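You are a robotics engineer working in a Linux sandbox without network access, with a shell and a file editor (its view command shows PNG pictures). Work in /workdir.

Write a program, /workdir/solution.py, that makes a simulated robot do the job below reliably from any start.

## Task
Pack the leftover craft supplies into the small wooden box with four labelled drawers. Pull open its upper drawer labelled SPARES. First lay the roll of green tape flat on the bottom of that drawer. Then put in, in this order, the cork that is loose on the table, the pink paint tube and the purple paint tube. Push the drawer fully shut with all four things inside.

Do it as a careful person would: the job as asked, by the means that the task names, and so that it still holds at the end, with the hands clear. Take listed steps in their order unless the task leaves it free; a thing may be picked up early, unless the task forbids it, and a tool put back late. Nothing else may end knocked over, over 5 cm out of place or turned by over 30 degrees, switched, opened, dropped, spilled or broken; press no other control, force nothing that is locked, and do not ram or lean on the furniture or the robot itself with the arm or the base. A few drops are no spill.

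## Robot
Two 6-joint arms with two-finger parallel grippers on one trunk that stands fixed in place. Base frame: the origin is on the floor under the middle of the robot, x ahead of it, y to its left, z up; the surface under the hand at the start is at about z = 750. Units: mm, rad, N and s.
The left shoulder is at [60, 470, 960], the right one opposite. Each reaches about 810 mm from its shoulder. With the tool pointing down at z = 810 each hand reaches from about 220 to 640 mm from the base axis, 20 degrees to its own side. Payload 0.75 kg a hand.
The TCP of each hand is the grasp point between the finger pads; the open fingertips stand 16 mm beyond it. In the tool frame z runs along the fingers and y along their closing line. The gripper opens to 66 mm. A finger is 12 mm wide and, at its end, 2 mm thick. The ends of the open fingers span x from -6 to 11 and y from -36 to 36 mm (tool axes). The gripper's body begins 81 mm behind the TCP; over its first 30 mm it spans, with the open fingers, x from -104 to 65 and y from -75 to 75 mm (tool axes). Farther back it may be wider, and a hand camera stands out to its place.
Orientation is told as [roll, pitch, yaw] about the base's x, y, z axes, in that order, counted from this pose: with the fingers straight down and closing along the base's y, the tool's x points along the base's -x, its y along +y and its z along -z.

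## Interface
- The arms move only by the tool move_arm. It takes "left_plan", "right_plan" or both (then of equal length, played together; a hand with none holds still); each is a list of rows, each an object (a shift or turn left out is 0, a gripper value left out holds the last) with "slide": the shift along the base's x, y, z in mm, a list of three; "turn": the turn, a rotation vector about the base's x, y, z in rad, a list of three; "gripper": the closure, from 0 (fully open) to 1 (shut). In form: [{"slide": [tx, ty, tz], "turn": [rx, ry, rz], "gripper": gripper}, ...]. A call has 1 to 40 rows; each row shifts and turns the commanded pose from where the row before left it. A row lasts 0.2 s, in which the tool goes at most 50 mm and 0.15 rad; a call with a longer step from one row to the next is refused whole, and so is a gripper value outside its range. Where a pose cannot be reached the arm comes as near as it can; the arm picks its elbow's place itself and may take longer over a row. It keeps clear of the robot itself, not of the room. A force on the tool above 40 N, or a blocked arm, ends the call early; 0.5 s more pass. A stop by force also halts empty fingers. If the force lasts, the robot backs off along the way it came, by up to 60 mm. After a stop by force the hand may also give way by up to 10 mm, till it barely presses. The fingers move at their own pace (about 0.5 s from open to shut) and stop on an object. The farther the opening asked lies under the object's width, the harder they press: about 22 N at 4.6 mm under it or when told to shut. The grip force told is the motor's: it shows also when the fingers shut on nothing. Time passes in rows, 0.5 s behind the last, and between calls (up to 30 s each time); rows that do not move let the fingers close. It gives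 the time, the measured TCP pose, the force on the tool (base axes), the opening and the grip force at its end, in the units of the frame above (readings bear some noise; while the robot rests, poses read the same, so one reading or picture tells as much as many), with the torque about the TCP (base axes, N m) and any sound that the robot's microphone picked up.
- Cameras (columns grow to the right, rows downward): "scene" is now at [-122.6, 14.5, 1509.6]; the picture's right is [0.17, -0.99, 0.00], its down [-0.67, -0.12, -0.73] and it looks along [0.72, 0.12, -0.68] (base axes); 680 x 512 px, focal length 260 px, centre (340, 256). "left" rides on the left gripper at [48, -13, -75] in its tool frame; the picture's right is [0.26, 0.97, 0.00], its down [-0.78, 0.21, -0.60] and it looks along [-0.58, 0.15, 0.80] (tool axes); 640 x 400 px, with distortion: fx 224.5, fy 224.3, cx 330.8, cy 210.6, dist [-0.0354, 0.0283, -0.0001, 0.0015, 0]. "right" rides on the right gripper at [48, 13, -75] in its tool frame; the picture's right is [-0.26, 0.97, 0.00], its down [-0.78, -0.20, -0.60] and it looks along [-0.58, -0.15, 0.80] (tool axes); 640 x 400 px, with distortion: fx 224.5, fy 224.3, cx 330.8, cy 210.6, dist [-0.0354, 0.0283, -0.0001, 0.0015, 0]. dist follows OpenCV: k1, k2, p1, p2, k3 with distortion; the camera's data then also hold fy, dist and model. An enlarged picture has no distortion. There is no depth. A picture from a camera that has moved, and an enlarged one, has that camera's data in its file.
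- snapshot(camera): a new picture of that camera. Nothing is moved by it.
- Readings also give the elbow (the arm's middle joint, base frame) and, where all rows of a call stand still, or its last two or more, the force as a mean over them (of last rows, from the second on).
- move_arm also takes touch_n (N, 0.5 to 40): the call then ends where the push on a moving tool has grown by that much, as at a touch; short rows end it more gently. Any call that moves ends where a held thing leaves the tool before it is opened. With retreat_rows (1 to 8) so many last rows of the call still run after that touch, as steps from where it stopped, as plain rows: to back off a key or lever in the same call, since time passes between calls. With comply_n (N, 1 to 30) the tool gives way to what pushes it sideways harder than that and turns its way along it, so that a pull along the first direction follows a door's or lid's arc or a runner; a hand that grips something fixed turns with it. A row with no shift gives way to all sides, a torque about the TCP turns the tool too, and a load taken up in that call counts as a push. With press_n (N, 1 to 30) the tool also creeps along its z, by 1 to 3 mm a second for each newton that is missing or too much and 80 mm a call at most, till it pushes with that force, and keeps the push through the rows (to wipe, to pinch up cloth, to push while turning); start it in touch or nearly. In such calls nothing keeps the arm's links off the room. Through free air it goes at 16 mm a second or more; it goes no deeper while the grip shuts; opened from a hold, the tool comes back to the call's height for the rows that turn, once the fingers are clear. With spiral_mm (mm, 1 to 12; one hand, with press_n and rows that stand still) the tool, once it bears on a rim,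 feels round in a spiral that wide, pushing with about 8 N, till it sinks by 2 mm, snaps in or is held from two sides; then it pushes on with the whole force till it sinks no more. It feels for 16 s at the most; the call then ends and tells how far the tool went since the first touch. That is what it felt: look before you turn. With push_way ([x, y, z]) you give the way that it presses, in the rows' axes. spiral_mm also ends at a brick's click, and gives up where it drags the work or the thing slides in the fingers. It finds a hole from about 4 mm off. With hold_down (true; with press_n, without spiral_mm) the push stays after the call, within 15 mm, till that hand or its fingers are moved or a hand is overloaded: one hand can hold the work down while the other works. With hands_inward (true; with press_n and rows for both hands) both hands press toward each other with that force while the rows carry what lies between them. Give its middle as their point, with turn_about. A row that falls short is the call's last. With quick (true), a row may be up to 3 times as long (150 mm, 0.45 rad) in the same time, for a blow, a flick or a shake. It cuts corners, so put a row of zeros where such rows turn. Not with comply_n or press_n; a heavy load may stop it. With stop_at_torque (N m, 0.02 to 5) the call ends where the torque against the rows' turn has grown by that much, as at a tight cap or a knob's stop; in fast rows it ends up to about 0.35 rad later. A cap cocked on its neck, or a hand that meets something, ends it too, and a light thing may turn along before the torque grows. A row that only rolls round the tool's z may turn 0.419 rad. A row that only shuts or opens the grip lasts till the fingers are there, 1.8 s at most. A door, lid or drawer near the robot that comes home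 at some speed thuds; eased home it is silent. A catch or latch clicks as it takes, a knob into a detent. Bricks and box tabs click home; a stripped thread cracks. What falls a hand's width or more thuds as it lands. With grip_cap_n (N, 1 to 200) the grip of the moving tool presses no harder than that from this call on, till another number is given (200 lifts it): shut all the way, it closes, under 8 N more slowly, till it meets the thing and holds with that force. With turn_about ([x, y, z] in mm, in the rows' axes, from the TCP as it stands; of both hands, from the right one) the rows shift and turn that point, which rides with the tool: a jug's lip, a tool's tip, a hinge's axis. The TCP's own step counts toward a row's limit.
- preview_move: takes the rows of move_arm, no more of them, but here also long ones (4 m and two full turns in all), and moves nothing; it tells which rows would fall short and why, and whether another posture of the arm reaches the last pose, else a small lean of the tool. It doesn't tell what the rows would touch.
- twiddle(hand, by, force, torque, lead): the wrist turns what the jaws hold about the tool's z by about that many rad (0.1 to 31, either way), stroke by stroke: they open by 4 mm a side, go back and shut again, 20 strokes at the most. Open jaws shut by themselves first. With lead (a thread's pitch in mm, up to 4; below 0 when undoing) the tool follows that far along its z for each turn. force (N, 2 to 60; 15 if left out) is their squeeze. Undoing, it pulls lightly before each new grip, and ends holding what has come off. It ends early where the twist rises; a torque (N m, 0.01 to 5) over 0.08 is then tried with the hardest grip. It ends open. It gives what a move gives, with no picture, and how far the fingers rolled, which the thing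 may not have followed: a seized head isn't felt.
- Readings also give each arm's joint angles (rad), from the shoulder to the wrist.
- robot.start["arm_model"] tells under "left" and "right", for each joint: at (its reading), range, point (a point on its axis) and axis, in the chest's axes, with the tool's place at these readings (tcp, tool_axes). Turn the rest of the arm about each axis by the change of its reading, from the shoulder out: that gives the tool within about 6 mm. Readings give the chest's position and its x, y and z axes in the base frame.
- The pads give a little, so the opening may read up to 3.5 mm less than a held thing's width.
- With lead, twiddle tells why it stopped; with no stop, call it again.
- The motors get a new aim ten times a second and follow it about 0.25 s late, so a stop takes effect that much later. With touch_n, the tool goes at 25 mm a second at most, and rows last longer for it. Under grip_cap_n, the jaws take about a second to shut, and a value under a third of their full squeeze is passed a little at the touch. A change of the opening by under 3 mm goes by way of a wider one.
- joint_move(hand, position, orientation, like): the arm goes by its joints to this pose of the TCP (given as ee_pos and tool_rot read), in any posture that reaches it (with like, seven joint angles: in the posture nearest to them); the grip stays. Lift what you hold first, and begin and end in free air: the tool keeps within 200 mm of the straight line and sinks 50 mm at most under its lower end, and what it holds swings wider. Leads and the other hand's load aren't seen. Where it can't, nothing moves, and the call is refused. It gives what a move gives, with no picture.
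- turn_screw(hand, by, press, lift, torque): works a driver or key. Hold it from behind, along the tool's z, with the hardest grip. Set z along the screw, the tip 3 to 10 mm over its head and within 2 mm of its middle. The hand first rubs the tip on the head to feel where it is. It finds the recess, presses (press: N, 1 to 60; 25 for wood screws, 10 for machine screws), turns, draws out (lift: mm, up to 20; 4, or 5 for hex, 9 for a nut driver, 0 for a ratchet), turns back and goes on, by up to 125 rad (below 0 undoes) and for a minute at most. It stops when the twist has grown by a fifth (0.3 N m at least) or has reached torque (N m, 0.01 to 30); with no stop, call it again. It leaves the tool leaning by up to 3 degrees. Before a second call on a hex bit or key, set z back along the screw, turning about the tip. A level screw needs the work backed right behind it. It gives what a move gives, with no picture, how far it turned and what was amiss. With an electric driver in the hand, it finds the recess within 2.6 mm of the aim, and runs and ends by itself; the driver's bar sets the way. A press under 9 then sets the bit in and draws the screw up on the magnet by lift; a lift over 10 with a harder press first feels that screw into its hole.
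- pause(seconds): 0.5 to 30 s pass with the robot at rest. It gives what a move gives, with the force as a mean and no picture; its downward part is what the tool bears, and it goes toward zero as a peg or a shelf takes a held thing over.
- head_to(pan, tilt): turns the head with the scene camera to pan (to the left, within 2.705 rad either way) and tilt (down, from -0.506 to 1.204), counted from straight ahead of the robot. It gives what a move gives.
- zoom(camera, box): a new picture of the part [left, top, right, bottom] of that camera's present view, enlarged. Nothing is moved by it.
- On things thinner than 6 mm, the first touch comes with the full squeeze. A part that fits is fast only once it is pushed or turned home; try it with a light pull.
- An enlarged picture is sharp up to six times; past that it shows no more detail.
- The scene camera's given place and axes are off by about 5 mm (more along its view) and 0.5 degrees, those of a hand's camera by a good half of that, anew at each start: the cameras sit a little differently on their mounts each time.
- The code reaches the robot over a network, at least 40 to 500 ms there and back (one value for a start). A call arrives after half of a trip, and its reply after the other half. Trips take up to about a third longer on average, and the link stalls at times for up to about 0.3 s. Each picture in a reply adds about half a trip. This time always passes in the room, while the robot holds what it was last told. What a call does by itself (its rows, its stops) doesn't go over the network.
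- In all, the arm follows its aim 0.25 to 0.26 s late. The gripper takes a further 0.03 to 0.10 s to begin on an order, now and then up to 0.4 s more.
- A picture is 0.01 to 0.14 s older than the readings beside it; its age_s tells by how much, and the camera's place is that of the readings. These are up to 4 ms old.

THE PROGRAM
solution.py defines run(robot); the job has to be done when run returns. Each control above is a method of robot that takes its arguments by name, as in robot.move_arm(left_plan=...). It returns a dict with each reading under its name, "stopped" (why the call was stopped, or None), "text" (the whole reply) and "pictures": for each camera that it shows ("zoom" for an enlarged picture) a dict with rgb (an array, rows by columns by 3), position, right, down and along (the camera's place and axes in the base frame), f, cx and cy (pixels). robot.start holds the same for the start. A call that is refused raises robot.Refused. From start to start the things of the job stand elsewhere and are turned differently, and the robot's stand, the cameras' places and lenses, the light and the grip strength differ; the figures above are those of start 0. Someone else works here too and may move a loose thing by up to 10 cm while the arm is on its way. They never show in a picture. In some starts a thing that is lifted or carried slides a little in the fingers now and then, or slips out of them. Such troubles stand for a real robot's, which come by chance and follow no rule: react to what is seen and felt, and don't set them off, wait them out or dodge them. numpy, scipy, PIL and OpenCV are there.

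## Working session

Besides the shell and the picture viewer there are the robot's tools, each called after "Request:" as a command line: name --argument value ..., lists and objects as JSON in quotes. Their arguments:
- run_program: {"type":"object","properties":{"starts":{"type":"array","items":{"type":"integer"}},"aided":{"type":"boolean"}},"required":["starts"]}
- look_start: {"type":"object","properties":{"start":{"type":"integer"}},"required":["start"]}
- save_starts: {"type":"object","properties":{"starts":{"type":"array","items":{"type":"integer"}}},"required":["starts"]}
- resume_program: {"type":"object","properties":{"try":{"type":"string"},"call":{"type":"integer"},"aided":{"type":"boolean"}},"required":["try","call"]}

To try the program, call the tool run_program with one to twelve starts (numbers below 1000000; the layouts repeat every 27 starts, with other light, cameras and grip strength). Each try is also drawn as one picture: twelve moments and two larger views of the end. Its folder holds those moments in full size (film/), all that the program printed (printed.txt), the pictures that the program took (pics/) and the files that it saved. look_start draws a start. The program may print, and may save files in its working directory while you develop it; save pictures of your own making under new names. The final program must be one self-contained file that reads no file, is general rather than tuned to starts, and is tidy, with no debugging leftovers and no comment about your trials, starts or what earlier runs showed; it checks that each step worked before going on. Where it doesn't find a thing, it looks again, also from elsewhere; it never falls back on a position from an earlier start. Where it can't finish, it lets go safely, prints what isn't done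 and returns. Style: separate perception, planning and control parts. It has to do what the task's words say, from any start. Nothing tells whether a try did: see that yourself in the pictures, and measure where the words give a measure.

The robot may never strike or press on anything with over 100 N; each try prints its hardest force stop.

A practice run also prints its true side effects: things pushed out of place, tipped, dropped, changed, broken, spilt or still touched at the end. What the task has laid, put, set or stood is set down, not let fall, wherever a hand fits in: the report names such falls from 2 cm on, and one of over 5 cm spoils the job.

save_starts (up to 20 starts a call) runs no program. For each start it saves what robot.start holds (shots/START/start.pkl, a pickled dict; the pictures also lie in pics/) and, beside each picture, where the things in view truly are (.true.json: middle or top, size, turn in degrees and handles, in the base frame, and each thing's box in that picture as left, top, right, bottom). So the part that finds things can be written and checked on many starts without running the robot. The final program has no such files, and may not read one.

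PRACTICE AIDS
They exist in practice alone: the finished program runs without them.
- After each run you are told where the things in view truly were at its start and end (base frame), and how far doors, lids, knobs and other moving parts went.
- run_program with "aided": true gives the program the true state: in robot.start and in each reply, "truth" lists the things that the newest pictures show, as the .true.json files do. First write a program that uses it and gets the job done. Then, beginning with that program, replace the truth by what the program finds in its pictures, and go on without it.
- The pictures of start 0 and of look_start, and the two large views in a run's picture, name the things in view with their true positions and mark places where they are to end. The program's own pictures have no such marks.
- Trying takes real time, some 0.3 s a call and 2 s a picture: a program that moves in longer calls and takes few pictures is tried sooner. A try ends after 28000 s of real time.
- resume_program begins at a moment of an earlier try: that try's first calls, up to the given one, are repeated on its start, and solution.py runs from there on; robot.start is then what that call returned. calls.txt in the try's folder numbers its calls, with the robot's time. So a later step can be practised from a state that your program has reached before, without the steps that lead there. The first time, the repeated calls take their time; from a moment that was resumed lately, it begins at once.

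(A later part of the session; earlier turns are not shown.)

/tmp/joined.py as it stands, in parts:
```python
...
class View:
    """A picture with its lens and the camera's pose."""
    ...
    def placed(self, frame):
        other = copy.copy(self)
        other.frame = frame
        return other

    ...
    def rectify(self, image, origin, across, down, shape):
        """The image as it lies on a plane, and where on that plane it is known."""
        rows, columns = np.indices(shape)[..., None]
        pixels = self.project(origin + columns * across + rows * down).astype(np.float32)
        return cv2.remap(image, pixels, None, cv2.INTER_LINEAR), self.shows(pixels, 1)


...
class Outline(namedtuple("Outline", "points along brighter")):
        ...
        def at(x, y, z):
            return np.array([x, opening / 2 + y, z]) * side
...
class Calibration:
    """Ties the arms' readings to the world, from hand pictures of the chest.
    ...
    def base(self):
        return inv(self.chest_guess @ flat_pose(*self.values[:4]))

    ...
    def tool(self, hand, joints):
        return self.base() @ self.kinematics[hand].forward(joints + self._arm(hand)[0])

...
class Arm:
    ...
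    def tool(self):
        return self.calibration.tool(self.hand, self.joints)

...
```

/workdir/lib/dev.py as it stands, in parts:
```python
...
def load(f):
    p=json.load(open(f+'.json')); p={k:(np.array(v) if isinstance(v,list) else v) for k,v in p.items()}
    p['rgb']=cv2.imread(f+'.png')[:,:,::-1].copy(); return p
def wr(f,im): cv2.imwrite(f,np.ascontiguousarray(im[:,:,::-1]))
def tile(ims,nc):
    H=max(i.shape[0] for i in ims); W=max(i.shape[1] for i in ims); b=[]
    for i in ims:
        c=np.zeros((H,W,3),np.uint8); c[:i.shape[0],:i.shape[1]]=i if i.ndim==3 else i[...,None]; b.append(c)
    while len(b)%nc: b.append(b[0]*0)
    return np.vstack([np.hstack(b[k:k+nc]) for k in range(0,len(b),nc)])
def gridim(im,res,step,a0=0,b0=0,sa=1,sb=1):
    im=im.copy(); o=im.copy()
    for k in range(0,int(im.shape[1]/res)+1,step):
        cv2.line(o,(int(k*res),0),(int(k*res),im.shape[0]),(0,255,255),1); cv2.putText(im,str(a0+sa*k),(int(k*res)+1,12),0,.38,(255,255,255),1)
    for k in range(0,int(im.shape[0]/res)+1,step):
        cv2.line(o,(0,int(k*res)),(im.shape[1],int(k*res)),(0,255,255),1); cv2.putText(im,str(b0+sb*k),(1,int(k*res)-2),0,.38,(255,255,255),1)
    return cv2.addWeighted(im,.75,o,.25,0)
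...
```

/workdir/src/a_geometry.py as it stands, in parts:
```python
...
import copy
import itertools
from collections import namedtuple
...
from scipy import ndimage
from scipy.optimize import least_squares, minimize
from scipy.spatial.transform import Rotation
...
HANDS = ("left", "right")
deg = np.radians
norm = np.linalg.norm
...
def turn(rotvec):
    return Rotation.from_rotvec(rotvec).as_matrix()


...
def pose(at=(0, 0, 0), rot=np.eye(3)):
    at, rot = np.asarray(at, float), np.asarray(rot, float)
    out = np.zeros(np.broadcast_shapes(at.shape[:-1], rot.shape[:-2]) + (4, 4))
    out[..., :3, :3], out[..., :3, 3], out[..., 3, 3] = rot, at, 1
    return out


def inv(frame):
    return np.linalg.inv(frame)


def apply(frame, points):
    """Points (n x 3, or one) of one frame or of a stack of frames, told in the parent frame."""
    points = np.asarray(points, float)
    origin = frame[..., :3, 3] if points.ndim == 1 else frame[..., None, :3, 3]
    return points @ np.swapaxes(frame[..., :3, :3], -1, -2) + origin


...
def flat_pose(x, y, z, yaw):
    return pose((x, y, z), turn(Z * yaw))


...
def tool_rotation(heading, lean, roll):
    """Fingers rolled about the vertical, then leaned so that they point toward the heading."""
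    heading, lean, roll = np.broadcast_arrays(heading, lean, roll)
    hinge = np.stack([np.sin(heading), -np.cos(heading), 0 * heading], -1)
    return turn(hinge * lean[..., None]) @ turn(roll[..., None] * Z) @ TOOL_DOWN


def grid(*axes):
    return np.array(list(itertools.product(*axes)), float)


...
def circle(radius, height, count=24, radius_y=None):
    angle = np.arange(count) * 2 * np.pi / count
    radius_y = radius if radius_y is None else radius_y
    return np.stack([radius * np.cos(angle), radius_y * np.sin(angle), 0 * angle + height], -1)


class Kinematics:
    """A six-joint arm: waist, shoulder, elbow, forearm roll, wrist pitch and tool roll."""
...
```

Request:
run_program --starts '[1]' --aided true

```text
start 1: the program ran to its end; ended at 89 s after 71 calls; force stops 0; side effects: none; picture: runs/011_start1/film.png
truly, at the start (base frame, mm): spares drawer middle [594.0, -1.0, 867.0], slid to 0.0 (shut 0.0, open 95.0); insulating tape middle [370.0, 315.0, 759.0], turned 125.0 degrees; bottle cork middle [429.0, 239.0, 766.0], turned -152.0 degrees; pink paint tube middle [484.0, -149.0, 754.0], turned -90.0 degrees; purple paint tube middle [454.0, -240.0, 755.0], turned -90.0 degrees; tubes drawer middle [594.0, 101.0, 867.0], slid to 0.0 (shut 0.0, open 95.0); pink paint tube cap middle [440.0, -149.0, 757.0], turned -90.0 degrees; purple paint tube cap middle [409.0, -240.0, 758.0], turned -90.0 degrees; mini drawer chest middle [600.0, 50.0, 835.0], turned -90.0 degrees; kitchen scale tare button middle [522.0, 271.0, 769.0], slid to -0.0 (shut 0.0, open 2.0); corks drawer middle [594.0, 101.0, 785.0], slid to 0.0 (shut 0.0, open 95.0)
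truly, at the end (base frame, mm): spares drawer middle [594.0, -1.0, 867.0], slid to 0.0 (shut 0.0, open 95.0); insulating tape middle [370.0, 315.0, 759.0], turned 125.0 degrees; bottle cork middle [429.0, 239.0, 766.0], turned -152.0 degrees; pink paint tube middle [484.0, -149.0, 754.0], turned -90.0 degrees; purple paint tube middle [454.0, -240.0, 755.0], turned -90.0 degrees; purple paint tube cap middle [409.0, -240.0, 758.0], turned -90.0 degrees; yellow sand jar lid middle [545.0, -325.0, 755.0], turned -90.0 degrees; yellow sand jar middle [625.0, -385.0, 789.0], turned -98.0 degrees
truly, parts that move: spares drawer slides from 0 (shut) to 95 (open) mm: 0 at the start, 0 to 0 on the way, 0 at the end; tubes drawer slides from 0 (shut) to 95 (open) mm: 0 at the start, 0 to 0 on the way, 0 at the end; kitchen scale tare button slides from 0 (shut) to 2 (open) mm: -0 at the start, -0 to -0 on the way, -0 at the end; corks drawer slides from 0 (shut) to 95 (open) mm: 0 at the start, 0 to 0 on the way, 0 at the end; sticks drawer slides from 0 (shut) to 95 (open) mm: 0 at the start, 0 to 0 on the way, 0 at the end; dial turns from 0 (shut) to 355 (open) degrees: 0 at the start, 0 to 0 on the way, 0 at the end
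left mount [-2.2  2.8  6. ]
right mount [-1.9 -0.7  5.6]
chest [521.1  49.  750. ]
scene fit [-0. -1. -1.] 0.62042713 0.9246031746031746
r  [-216.  -131.   146.5] err [-2.3 -2.6  7.1] [ 0.5 -0.2  0.2] F [-8.8, -14.9, -3.0] w 66.1 el 1.53 
  sight 369 0.92 before [-0.8  3.  10.3  0.6  1.1  2.6] after [-1.  -1.   1.1 -0.2  0.2 -0.1]
  sight 342 0.91 before [ 0.1  1.3  1.4 -0.4 -0.3  0. ] after [ 0.5 -0.4  0.2 -0.2 -0.1  0.1]
  sight 409 0.86 before [1.7 0.8 0.1 0.2 0.  0.1] after [ 0.5  0.2  0.   0.  -0.  -0.1]
  sight 382 0.98 before [-1.7 -1.5  1.2 -0.6  0.1  0.1] after [-1.2 -1.3  0.2 -0.3  0.2  0.1]
  sight 327 0.88 before [-0.6  0.6  0.3  0.   0.2  0.1] after [-0.4  0.4  0.2  0.   0.1  0.1]
pink paint tube [ -46. -199.    4.]
r  [ -65.4 -215.3   73.4] err [2.3 3.  3.8] [ 0.1  0.1 -0.1] F [14.6, 11.9, -7.0] w 66.1 el 1.78 
purple paint tube [ -76. -290.    5.]
l  [-216.   109.   146.5] err [-3.8  3.9  6.2] [-0.4  0.1  0.2] F [-8.5, 12.1, -0.7] w 65.8 el 1.78 
  sight 400 0.96 before [ 1.  -1.5 -1.4 -0.7  0.2 -0.4] after [ 0.1 -0.2  0.1 -0.  -0.  -0. ]
l  [-156.    49.    96.5] err [-2.5  2.9  3.9] [-0.3  0.3 -0.4] F [-7.9, 13.5, 1.8] w 65.8 el 1.77 
  sight 405 0.97 before [ 0.7 -1.3 -1.2 -0.2 -0.2 -0.1] after [ 0.7 -0.4 -0.2 -0.1 -0.1  0. ]
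  sight 333 0.86 before [-0.7 -0.  -1.2 -0.   0.2  0. ] after [-0.3 -0.2 -0.5 -0.1  0.1  0. ]
  sight 398 0.98 before [ 0.1 -1.  -0.1 -0.3  0.3 -0.1] after [ 0.1 -0.8 -0.1 -0.2  0.1 -0.1]
  sight 390 0.95 before [ 0.5  0.2 -0.6  0.  -0.  -0.1] after [ 0.3  0.2 -0.4  0.  -0.  -0. ]
bottle cork [-101.  189.   16.]
insulating tape [-160.  265.    9.]
l  [-230.  520.  330.] err [ 7.4 -2.6 -2.8] [-1.7  0.2 -1.5] F [-10.4, -5.0, -10.0] w 65.8 el 1.84 
base [527.5  48.4 746.9] [[ 0.1 -0.   0.5 -0.6  0.2  0.5]
 [ 0.9 -0.1 -0.1 -2.3  1.2  0.1]]
```

```bash
cd /workdir; python3 - <<'E'
exec(open('lib/dev.py').read())
L=pickle.load(open('runs/011_start1/log.pkl','rb'))
ims=[e['pic']['rgb'] for e in L if e['cam']!='zoom' and e['tag']!='cal']
wr('view/m.png',cv2.resize(tile(ims,4),None,fx=.75,fy=.75,interpolation=cv2.INTER_AREA))
print([(i,e['tag'][:4]) for i,e in enumerate(L)])
E
```

```text
[(0, 'over'), (1, 'ches'), (2, 'cal'), (3, 'cal'), (4, 'cal'), (5, 'cal'), (6, 'cal'), (7, 'pink'), (8, 'pink'), (9, 'pink'), (10, 'pink'), (11, 'purp'), (12, 'purp'), (13, 'purp'), (14, 'purp'), (15, 'cal'), (16, 'cal'), (17, 'cal'), (18, 'cal'), (19, 'cal'), (20, 'bott'), (21, 'bott'), (22, 'bott'), (23, 'bott'), (24, 'insu'), (25, 'insu'), (26, 'insu'), (27, 'insu'), (28, 'mini'), (29, 'insu'), (30, 'bott'), (31, 'pink'), (32, 'purp')]
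```

View /workdir/view/m.png

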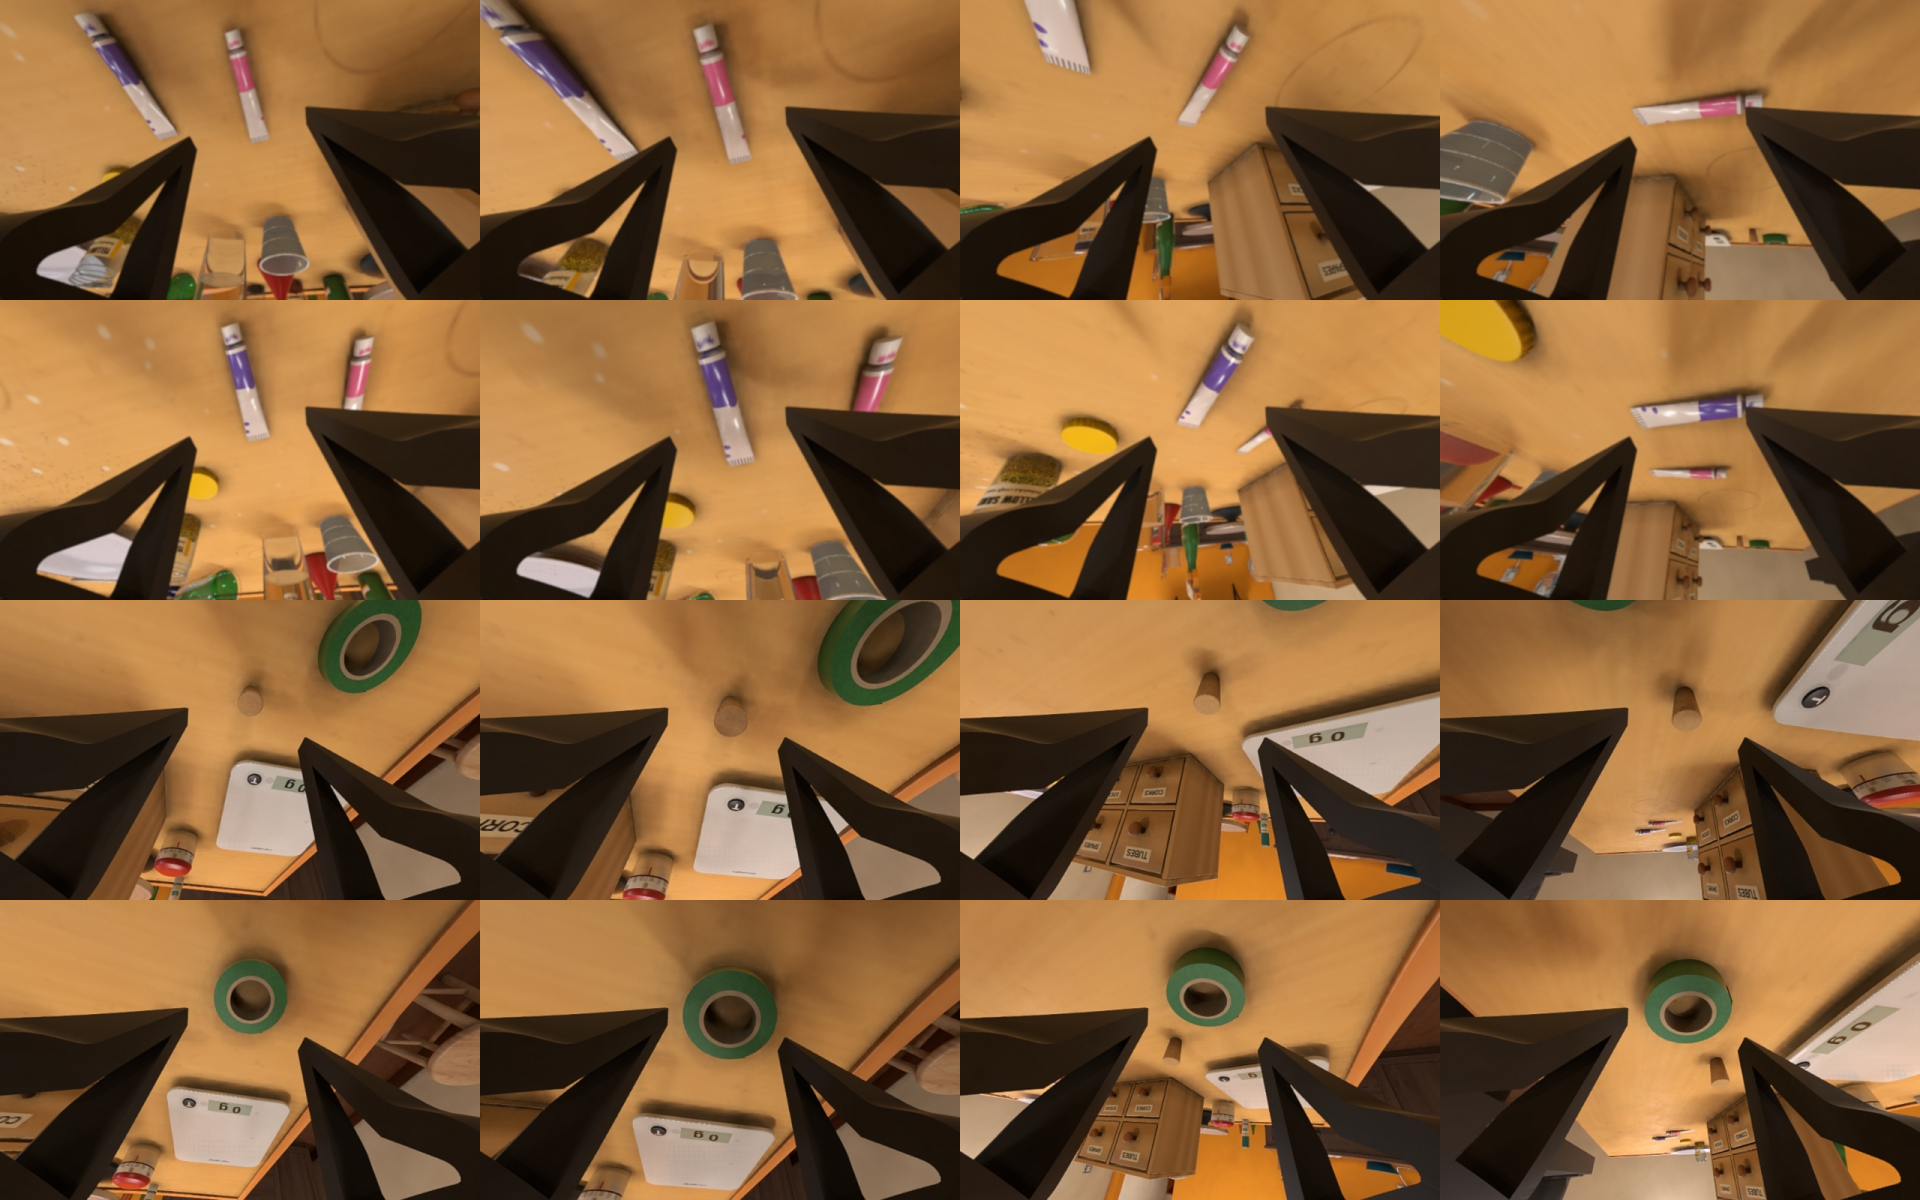

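```bash
cd /workdir; cat > /tmp/t.py <<'E'
exec(open('lib/dev.py').read())
L=pickle.load(open('runs/011_start1/log.pkl','rb'))
V=lambda i:View(L[i]['pic']).placed(L[i]['frame'])
ims=[];res=7
for i,P,z in((8,(-46,-199),5),(7,(-46,-199),5),(31,(-46,-199),5),(12,(-76,-290),6),(11,(-76,-290),6),(32,(-76,-290),6)):
    im,_=V(i).rectify(V(i).rgb,np.array([P[0]-60,P[1]+20,z]),X/res,-Y/res,(40*res,120*res)); ims.append(gridim(im,res,10,-60,20,1,-1))
for i,P,z in((21,(-101,189),32),(20,(-101,189),32),(25,(-160,265),19),(24,(-160,265),19)):
    im,_=V(i).rectify(V(i).rgb,np.array([P[0]-60,P[1]+(40 if z==19 else 20),z]),X/res,-Y/res,((80 if z==19 else 40)*res,120*res)); ims.append(gridim(im,res,10,-60,40 if z==19 else 20,1,-1))
wr('view/m.png',np.vstack([tile([ims[k] for k in(0,3,1,4,2,5,6,7)],2),tile(ims[8:],2)]))
E
python3 /tmp/t.py
```

```text
(no output)
```

View /workdir/view/m.png

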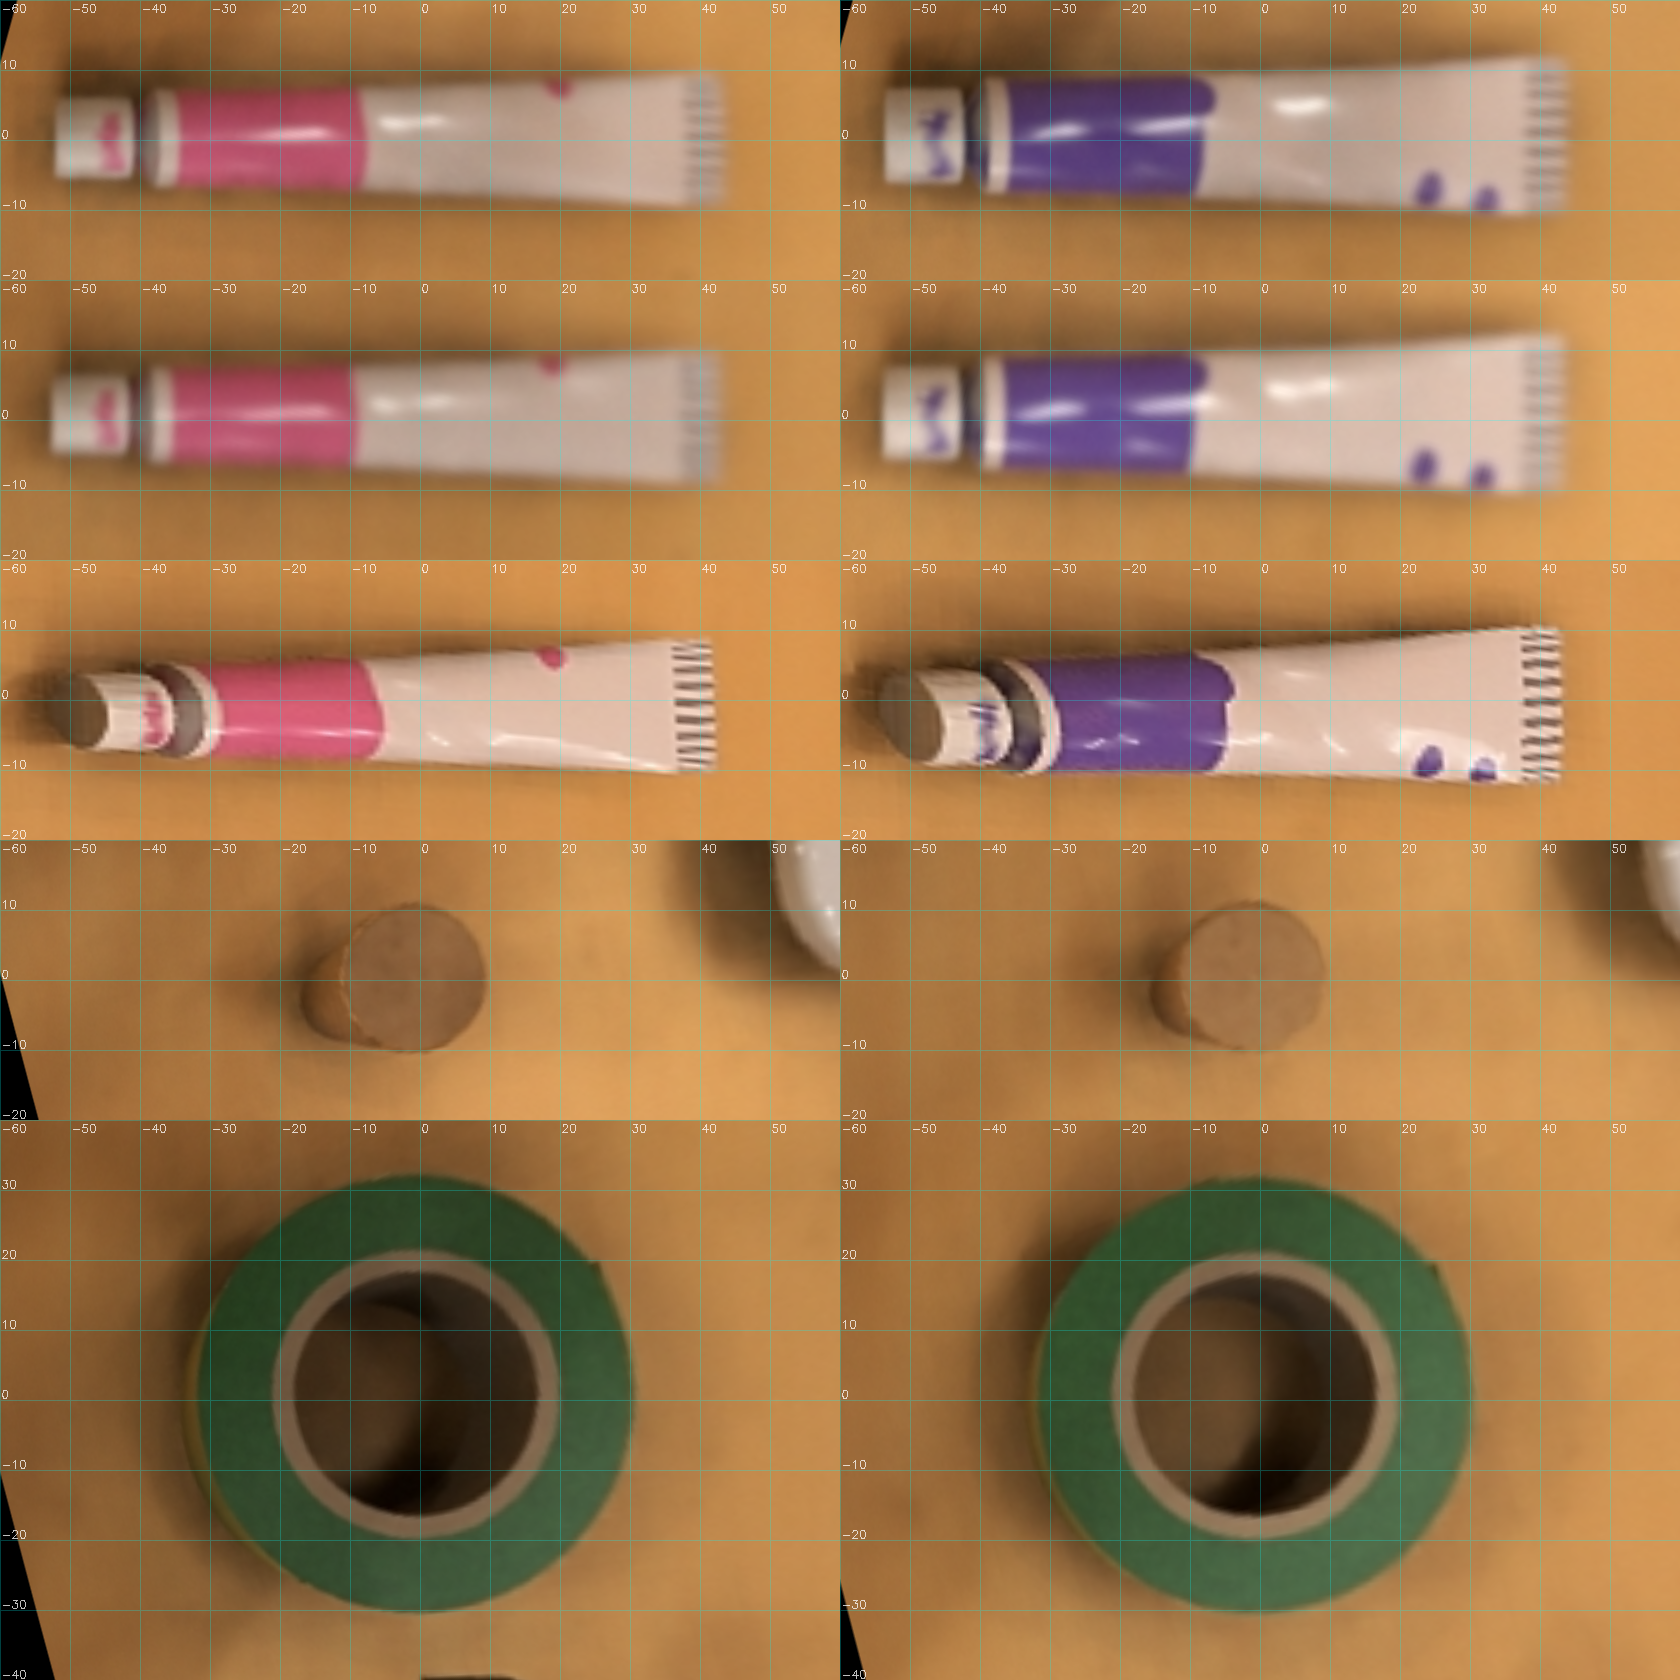

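```bash
cd /workdir; cat > src/b_models.py <<'E'

# =================================================================================================
# Shapes of the chest, the supplies and the gripper
# =================================================================================================

TABLE_LEVEL = 750.0
CHEST_HALF_WIDTH, CHEST_DEPTH, CHEST_HEIGHT = 105, 140, 170
CELLS = grid((51, -51), (126, 44))
CELL_HALF, FRONT_HALF = np.array([48.0, 38.0]), np.array([45.0, 35.3])
LABEL_SHIFT, LABEL_HALF = np.array([0, 18.5]), np.array([23.1, 7.2])
KNOB_OUT, KNOB_DROP, KNOB_RADIUS = 16.0, 9.5, 9.0
DRAWER_LENGTH, DRAWER_WALL, DRAWER_TRAVEL = 128.0, 3.3, 95.0


class Drawer(namedtuple("Drawer", "cell out")):
    """The drawer in a cell (y, z) of the chest, pulled out by some way."""

    def box(self, inset=0.0):
        return (np.append(-self.out, self.cell - FRONT_HALF) + inset,
                np.append(DRAWER_LENGTH - self.out, self.cell + FRONT_HALF) - inset)

    @property
    def floor(self):
        return self.box(DRAWER_WALL)[0][2]

    @property
    def rim(self):
        return self.box()[1][2]

    @property
    def knob(self):
        return np.array([-self.out - KNOB_OUT, self.cell[0], self.cell[1] - KNOB_DROP])

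    def holds(self, points):
        low, high = self.box()
        return np.all((points > low) & (points < high), axis=-1)


class Body:
    """A supply in one of the postures in which it rests: z is up, the origin is its middle.

    It is lofted through elliptic sections (place on its axis, two radii). The fingers pinch it
    along y, anywhere between two points, with their tips between two heights over the ground.
    """

    def __init__(self, name, sections, pitch, width, pinch, tip_heights, hole=0.0):
        self.name, self.width, self.hole = name, width, hole
        self.sections, self.posture = np.array(sections, float), turn(Y * deg(pitch))
        self.pinch, self.tip_heights = np.array(pinch, float), tip_heights
        self.round = pitch % 180 == 0
        self.points = self.loft(9, 24 if hole else 8)
        self.height = -self.loft(1, 24)[:, 2].min()

    def ring(self, place, count=24, scale=1.0):
        radii = [np.interp(place, self.sections[:, 0], self.sections[:, k]) for k in (1, 2)]
        return circle(radii[0] * scale, place, count, radii[1] * scale) @ self.posture.T

    def loft(self, spacing, count, scale=1.0, span=None):
        first, last = span or self.sections[[0, -1], 0]
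        places = np.linspace(first, last, int((last - first) / spacing) + 2)
        return np.vstack([self.ring(place, count, scale) for place in places])

    def filling(self):
        inner = self.hole / self.sections[0, 1]
        return np.vstack([self.loft(1.5, 120, scale) for scale in np.linspace(inner, 1, 10)])


def tube_body(name, length, cap, barrel, crimp):
    end = length / 2
    sections = [(-end, cap, cap), (11 - end, cap, cap), (14.5 - end, barrel, barrel),
                (-4, 0.8 * barrel, 1.13 * barrel), (end - 5.5, 0.8, crimp), (end, 0.8, crimp)]
    return Body(name, sections, 94, 2.1 * barrel, [(-27, 0), (-4, 0)], (-0.5, -0.5))


CORK_SECTIONS = [(-16, 8.7, 8.7), (16, 10.7, 10.7)]
SUPPLIES = {
    "tape": [Body("tape", [(-9.5, 31, 31), (9.5, 31, 31)], 0, 13.5, [(0, 24.2)] * 2, (3, 6), 17.5)],
    "cork": [Body("cork", CORK_SECTIONS, 0, 21, [(0, 0)] * 2, (12, 17)),
             Body("cork", CORK_SECTIONS, 86.5, 20, [(0, 0)] * 2, (1.5, 1.5)),
             Body("cork", CORK_SECTIONS, 180, 19, [(0, 0)] * 2, (12, 17))],
    "pink tube": [tube_body("pink tube", 95, 5.5, 6.6, 9.5)],
    "purple tube": [tube_body("purple tube", 97, 6.5, 7.7, 11)],
}

Thing = namedtuple("Thing", "body frame")

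FULL_OPENING = 66.0
PAD = np.array([3.5, 0, 9.0])
# Sections of a finger: z, least and most x, least and most y outward from the pad.
FINGER = np.array([(16, -1, 8.4, 0, 2), (0, -7, 12.5, 0, 8.8), (-38, -21, 22, 4, 25),
                   (-53, -28, 26, 6, 27), (-78, -28, 26, 6, 27)])
GRIPPER_BOXES = [((-38, -76, -105), (30, 76, -78)), ((36, -26, -97), (65, 26, -72)),
                 ((-115, -23, -145), (-40, 23, -97)), ((-40, -38, -235), (30, 38, -105))]


def finger_edges(opening, depths=FINGER[:, 0]):
    """Points on the long edges of the fingers, by finger and depth (tool z)."""
    bounds = np.array([np.interp(depths, FINGER[::-1, 0], FINGER[::-1, k]) for k in range(5)])
    edges = np.stack([bounds[[i, j, 0]].T for i in (1, 2) for j in (3, 4)], 1) + Y * opening / 2
    return np.stack([edges, edges * [1, -1, 1]])


def gripper_points(opening):
    points = [finger_edges(opening, np.linspace(16, -78, 22)).reshape(-1, 3)]
    for (low, high), spacing in zip(GRIPPER_BOXES, (7, 7, 8, 35)):
        lattice = grid(*[np.linspace(a, b, int((b - a) / spacing) + 2) for a, b in zip(low, high)])
        on_edge = np.sum((lattice == low) | (lattice == high), axis=1) >= 2
        points.append(lattice[on_edge & (lattice[:, 2] > low[2])])
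    return np.vstack(points)

E
cat > src/g_planning.py <<'E'

# =================================================================================================
# Planning
# =================================================================================================

def box_distance(points, low, high):
    """Signed distance to a box, along the axis on which it is largest."""
    gaps = [np.abs(points[..., k] - np.float32((low[k] + high[k]) / 2))
            - np.float32((high[k] - low[k]) / 2) for k in range(3)]
    return np.maximum(np.maximum(gaps[0], gaps[1]), gaps[2])


def carried(frames, points):
    """apply() in single precision, laid out so that each coordinate is quick to reach."""
    ends = np.vstack([points.T, np.ones(len(points))]).astype(np.float32)
    return np.swapaxes(frames[..., :3, :].astype(np.float32) @ ends, -1, -2)


class Room:
    """What a hand must keep clear of: the chest, its drawer, and what lies about."""

    CORNER, CELL, SHAPE = np.array([-500.0, -700.0]), 2.0, (400, 700)

    def __init__(self, drawer, things):
        self.drawer = drawer
        self.heights = np.zeros((2,) + self.SHAPE, np.float32)
        self.heights[1] = drawer.floor
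        for thing in things:
            points = apply(thing.frame, thing.body.filling())
            np.maximum.at(self.heights, self._index(points), points[:, 2])
        disc = cv2.getStructuringElement(cv2.MORPH_ELLIPSE, (5, 5))
        self.padded = np.stack([cv2.dilate(layer, disc) for layer in self.heights])

    def _index(self, points):
        low, high = self.drawer.box()
        over = box_distance(points, low, high + Z * 500) < 0
        return (over.astype(int),) + tuple(
            np.clip((points[..., k] - self.CORNER[k]) / self.CELL, 0, self.SHAPE[k] - 1).astype(int)
            for k in (0, 1))

    def ground(self, points, padded=True):
        """The height of what lies under the points."""
        return (self.padded if padded else self.heights)[self._index(points)]

    def wall_distance(self, points):
        low, high = self.drawer.box(DRAWER_WALL)
        chest = box_distance(points, (0, -CHEST_HALF_WIDTH, -99),
                             (CHEST_DEPTH, CHEST_HALF_WIDTH, CHEST_HEIGHT))
        chest = np.maximum(chest, -box_distance(points, low - 50, high + [50, 50, 6]) 
                           + 0 * chest) if False else np.maximum(
            chest, -box_distance(points, low - [50, 0, 30], high + [0, 0, 6]))
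        outer = self.drawer.box()
        drawer = np.maximum(box_distance(points, outer[0] - [3, 3, 0], outer[1] + [0, 3, 0]),
                            -box_distance(points, low - Z * 30, high + Z * 500))
        under = box_distance(points, outer[0], np.append(outer[1][:2], low[2] - 2))
        under = np.where(points[..., 2] > low[2] - 2, 99, under)
        distance = np.minimum(np.minimum(chest, drawer), under)
        for cell in CELLS:
            knob = Drawer(cell, self.drawer.out * np.allclose(cell, self.drawer.cell)).knob
            distance = np.minimum(distance, box_distance(points, knob - KNOB_RADIUS,
                                                         knob + KNOB_RADIUS + X * KNOB_OUT))
        return distance

E
python3 - <<'E'
s=open('/workdir/src/g_planning.py').read()
a=s.index("        chest = np.maximum(chest, -box_distance(points, low - 50"); b=s.index("        outer = self.drawer.box()")
s=s[:a]+"        chest = np.maximum(chest, -box_distance(points, low - [50, 0, 30], high + [0, 0, 6]))\n"+s[b:]
s+='''
def shortfall(value, wanted):
    return np.maximum(wanted - value, 0) ** 2


def minimise(cost, bounds, rounds):
    """The least of a cost that takes its variables as rows of a population."""
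    low, high = np.array(bounds, float).T
    found = differential_evolution(
        lambda shares: cost(low[:, None] + shares * (high - low)[:, None]), [(0, 1)] * len(low),
        strategy="currenttobest1bin", popsize=8, maxiter=rounds, mutation=(0.4, 0.9),
        recombination=0.85, tol=0, atol=0.15, seed=1, polish=False, vectorized=True,
        updating="deferred")
    return low + found.x * (high - low), found.fun


Pick = namedtuple("Pick", "tool grasp opening cost")
Place = namedtuple("Place", "tool way opening fall clearance cost")


class Planner:
    """Finds poses for one hand that are in reach and keep clear of the room."""

    CLEARANCE, EASY_SPAN, APPROACH, ENTRY = 7.0, 574.0, 55.0, 85.0

    def __init__(self, hand, calibration, room):
        self.hand, self.calibration, self.room = hand, calibration, room
        self.kinematics = calibration.kinematics[hand]

    def strain(self, tools):
        """A cost for poses near the end of the arm's reach or of a joint's range."""
        wrist = apply(inv(self.calibration.base()) @ tools, -Z * self.kinematics.hand)
        span = norm(wrist - self.kinematics.shoulder, axis=-1)
        joints = self.calibration.joints(self.hand, tools)
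        low, high = self.kinematics.limits.T
        slack = np.minimum(np.minimum(joints - low, high - joints).min(-1), joints[..., 4])
        return shortfall(-span, -self.EASY_SPAN) / 8 + 400 * shortfall(slack, 0.3)

    def _hand_clearance(self, tools, opening, ground_margin):
        points = carried(tools, gripper_points(opening))
        above = points[..., 2] - self.room.ground(points) + ground_margin
        return np.minimum(self.room.wall_distance(points), above).min(axis=(0, -1))

    def pick(self, thing, flip, variables):
        """The variables are the yaw (of a round thing), the lean, and where it is pinched."""
        yaw, lean, along, height = variables
        body = thing.body
        rot = tool_rotation(0, lean, flip * np.pi)
        tip_drop = -(rot[:, 2] @ (finger_edges(0)[0, 0] - PAD).T).min(axis=-1)
        level = np.interp(height, (0, 1), body.tip_heights) + tip_drop - body.height
        pinch = np.column_stack([body.pinch[0] + np.outer(along, np.diff(body.pinch, axis=0)), level])
        grasp = pose(pinch - rot @ PAD, rot)
        tools = thing.frame @ pose(rot=turn(np.outer(yaw * body.round, Z))) @ grasp
        path = tools @ pose(np.outer([0, 0.4, 1], -Z * self.APPROACH))[:, None]
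        opening = 42.0 if body.hole else body.width + 20
        clearance = self._hand_clearance(path, opening, self.CLEARANCE + 1)
        cost = (2 * shortfall(clearance, self.CLEARANCE) + self.strain(tools) + 3 * lean ** 2
                + height + 1.5 * (1 - along) ** 2)
        return Pick(tools, inv(grasp), opening, cost)

    def place(self, body, grasp, variables):
        """The variables are the thing's place, yaw and tilt, its gap to the ground, and the slant
        of the way in."""
        x, y, yaw, roll, pitch, gap, slant_x, slant_y = variables
        rot = Rotation.from_euler("ZYX", np.column_stack([yaw, pitch, roll])).as_matrix()
        frames = pose(np.column_stack([x, y, 0 * x + self.room.drawer.rim]), rot)
        points = carried(frames, body.points)
        frames[:, 2, 3] += gap - (points[..., 2] - self.room.ground(points)).min(axis=-1)
        fall = frames[:, 2, 3] - body.height - self._resting_level(frames, points)
        way = np.column_stack([slant_x, slant_y, 1 + 0 * x])
        rises = np.array([0, 0.1, 0.2, 0.32, 0.45, 0.6, 0.8, 1]) * self.ENTRY
        path = pose(rises[:, None, None] * way) @ frames
        tools, opening = path @ inv(grasp), body.width + 7
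        points = carried(path, body.points)
        above = points[..., 2] - self.room.ground(points) + self.CLEARANCE
        clearance = np.minimum(
            np.minimum(self.room.wall_distance(points), above).min(axis=(0, -1)),
            self._hand_clearance(tools[[0, 2, 5]], opening, self.CLEARANCE - 3))
        sideways = np.sum(way * tools[0, :, :3, 1], axis=-1)
        cost = (shortfall(clearance, self.CLEARANCE) + 0.09 * shortfall(-fall, -2)
                + self.strain(tools[[0, -1]]).max(axis=0) + 12 * sideways ** 2
                + 8 * (roll ** 2 + pitch ** 2) + slant_x ** 2 + slant_y ** 2)
        return Place(tools[0], way, opening, fall, clearance, cost)

    def _resting_level(self, frames, points):
        """The highest level that bears a thing on every side of its middle."""
        ground = self.room.ground(points, padded=False)
        sides = (points - frames[:, None, :3, 3]) @ circle(1, 0, 8).T > 2
        return np.where(sides, ground[..., None], 0).max(axis=1).min(axis=-1)

    def drawer_bounds(self, body):
        low, high = self.room.drawer.box(DRAWER_WALL + 10)
        roll, pitch = deg((20, 20) if body.round else (35, 35))
        return [(low[0], high[0]), (low[1], high[1]), (-4, 4), (-roll, roll), (-pitch, pitch),
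                (0, 18), (-1.1, 0.5), (-0.8, 0.8)]

    PICK_BOUNDS = [(-4, 4), (-deg(58), deg(58)), (0, 1), (0, 1)]

    def transfer(self, thing, flip):
        def both(variables):
            pick = self.pick(thing, flip, variables[:4])
            return pick, self.place(thing.body, pick.grasp, variables[4:])

        best, cost = minimise(lambda v: sum(part.cost for part in both(v)),
                              self.PICK_BOUNDS + self.drawer_bounds(thing.body), 90)
        return best, cost, both(best[:, None])

'''
open('/workdir/src/g_planning.py','w').write(s)
s=open('/workdir/src/a_geometry.py').read()
s=s.replace("from scipy.optimize import least_squares, minimize","from scipy.optimize import differential_evolution, least_squares")
open('/workdir/src/a_geometry.py','w').write(s)
s=open('/workdir/src/b_models.py').read()
s=s.replace("def gripper_points","@functools.lru_cache\ndef gripper_points")
open('/workdir/src/b_models.py','w').write(s)
E
sed -i 's/^import itertools/import functools\nimport itertools/' src/a_geometry.py
cat >> lib/dev.py <<'E'

def nominal(cx,cy):
    s=pickle.load(open('/workdir/shots/0/start.pkl','rb'))
    K={h:Kinematics(s['arm_model'][h],np.array(s['chest position'])) for h in HANDS}
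    c=Calibration(K,None); c.chest_guess=flat_pose(cx-70,cy,750,0); return c
E
cat > /tmp/t.py <<'E'
exec(open('lib/dev.py').read())
import time
print(len(gripper_points(20.)),[len(b[0].points) for b in SUPPLIES.values()],[b.height for v in SUPPLIES.values() for b in v])
D=Drawer(CELLS[2],94)
for cx,cy in((550,50),(600,50),(650,50),(650,100),(600,0)):
    cal=nominal(cx,cy); inside=[]
    for n,h,P in(('tape','left',(-200,180)),('cork','left',(-120,180)),('pink tube','right',(-49,-199)),('purple tube','right',(-80,-290))):
        b=SUPPLIES[n][0]; th=Thing(b,flat_pose(*P,b.height,0)); pl=Planner(h,cal,Room(D,inside)); R=[]
        for flip in(0,1):
            t=time.time(); v,c,(pk,pc)=pl.transfer(th,flip); R.append((c,Thing(b,pc.tool[0]@pk.grasp[0])))
            w=v.copy(); w[[0,1,6,7,8]]*=57.3
            print(cx,cy,n[:4],flip,'cost %.1f pick %.1f clear %.1f fall %.1f'%(c,pk.cost[0],pc.clearance[0],pc.fall[0]),'el %.2f'%cal.joints(h,pc.tool[0])[2],np.round(w,1),'%.1fs'%(time.time()-t))
        T=min(R,key=lambda r:r[0])[1]; f=T.frame; yaw=np.arctan2(f[1,0],f[0,0])
        z=D.floor+b.height+(19 if 'tube' in n else 0)
        inside.append(Thing(b,flat_pose(f[0,3],f[1,3],z,yaw)))
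E
python3 /tmp/t.py
```

```text
370 [96, 40, 96, 96] [np.float64(9.5), np.float64(16.0), np.float64(9.703265710556265), np.float64(16.0), np.float64(4.986970724133655), np.float64(5.864172398398728)]Traceback (most recent call last):
    self._mapwrapper(self.func, parameters_pop[0:S])
    ~~~~~~~~~~~~~~~~^^^^^^^^^^^^^^^^^^^^^^^^^^^^^^^^
    return self._mapfunc(func, iterable)
           ~~~~~~~~~~~~~^^^^^^^^^^^^^^^^
    return np.atleast_1d(func(x.T))
                         ~~~~^^^^^
    return self.f(x, *self.args)
           ~~~~~~^^^^^^^^^^^^^^^
  File "/tmp/joined.py", line 642, in <lambda>
    lambda shares: cost(low[:, None] + shares * (high - low)[:, None]), [(0, 1)] * len(low),
                   ~~~~^^^^^^^^^^^^^^^^^^^^^^^^^^^^^^^^^^^^^^^^^^^^^^^
  File "/tmp/joined.py", line 736, in <lambda>
    best, cost = minimise(lambda v: sum(part.cost for part in both(v)),
                                                              ~~~~^^^
  File "/tmp/joined.py", line 734, in both
    return pick, self.place(thing.body, pick.grasp, variables[4:])
                 ~~~~~~~~~~^^^^^^^^^^^^^^^^^^^^^^^^^^^^^^^^^^^^^^^
  File "/tmp/joined.py", line 713, in place
    + self.strain(tools[[0, -1]]).max(axis=0) + 12 * sideways ** 2
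      ~~~~~~~~~~~^^^^^^^^^^^^^^^^
  File "/tmp/joined.py", line 666, in strain
    joints = self.calibration.joints(self.hand, tools)
  File "/tmp/joined.py", line 558, in joints
    return self.kinematics[hand].inverse(inv(self.base()) @ tool) - self._arm(hand)[0]
           ~~~~~~~~~~~~~~~~~~~~~~~~~~~~~^^^^^^^^^^^^^^^^^^^^^^^^^
  File "/tmp/joined.py", line 147, in inverse
    fore = self._about(Z, waist) @ self._about(Y, slope - rise + bend)
           ~~~~~~~~~~~^^^^^^^^^^
  File "/tmp/joined.py", line 123, in _about
    return turn(np.asarray(angle)[..., None] * axis)
  File "/tmp/joined.py", line 34, in turn
    return Rotation.from_rotvec(rotvec).as_matrix()
           ~~~~~~~~~~~~~~~~~~~~^^^^^^^^
  File "scipy/spatial/transform/_rotation.pyx", line 1280, in scipy.spatial.transform._rotation.Rotation.from_rotvec
ValueError: Expected `rot_vec` to have shape (3,) or (N, 3), got (2, 96, 3)

The above exception was the direct cause of the following exception:

Traceback (most recent call last):
  File "/tmp/t.py", line 10, in <module>
    t=time.time(); v,c,(pk,pc)=pl.transfer(th,flip); R.append((c,Thing(b,pc.tool[0]@pk.grasp[0])))
                               ~~~~~~~~~~~^^^^^^^^^
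  File "/tmp/joined.py", line 736, in transfer
    best, cost = minimise(lambda v: sum(part.cost for part in both(v)),
                 ~~~~~~~~^^^^^^^^^^^^^^^^^^^^^^^^^^^^^^^^^^^^^^^^^^^^^^
  File "/tmp/joined.py", line 641, in minimise
    found = differential_evolution(
RuntimeError: The map-like callable must be of the form f(func, iterable), returning a sequence of numbers the same length as 'iterable'
```

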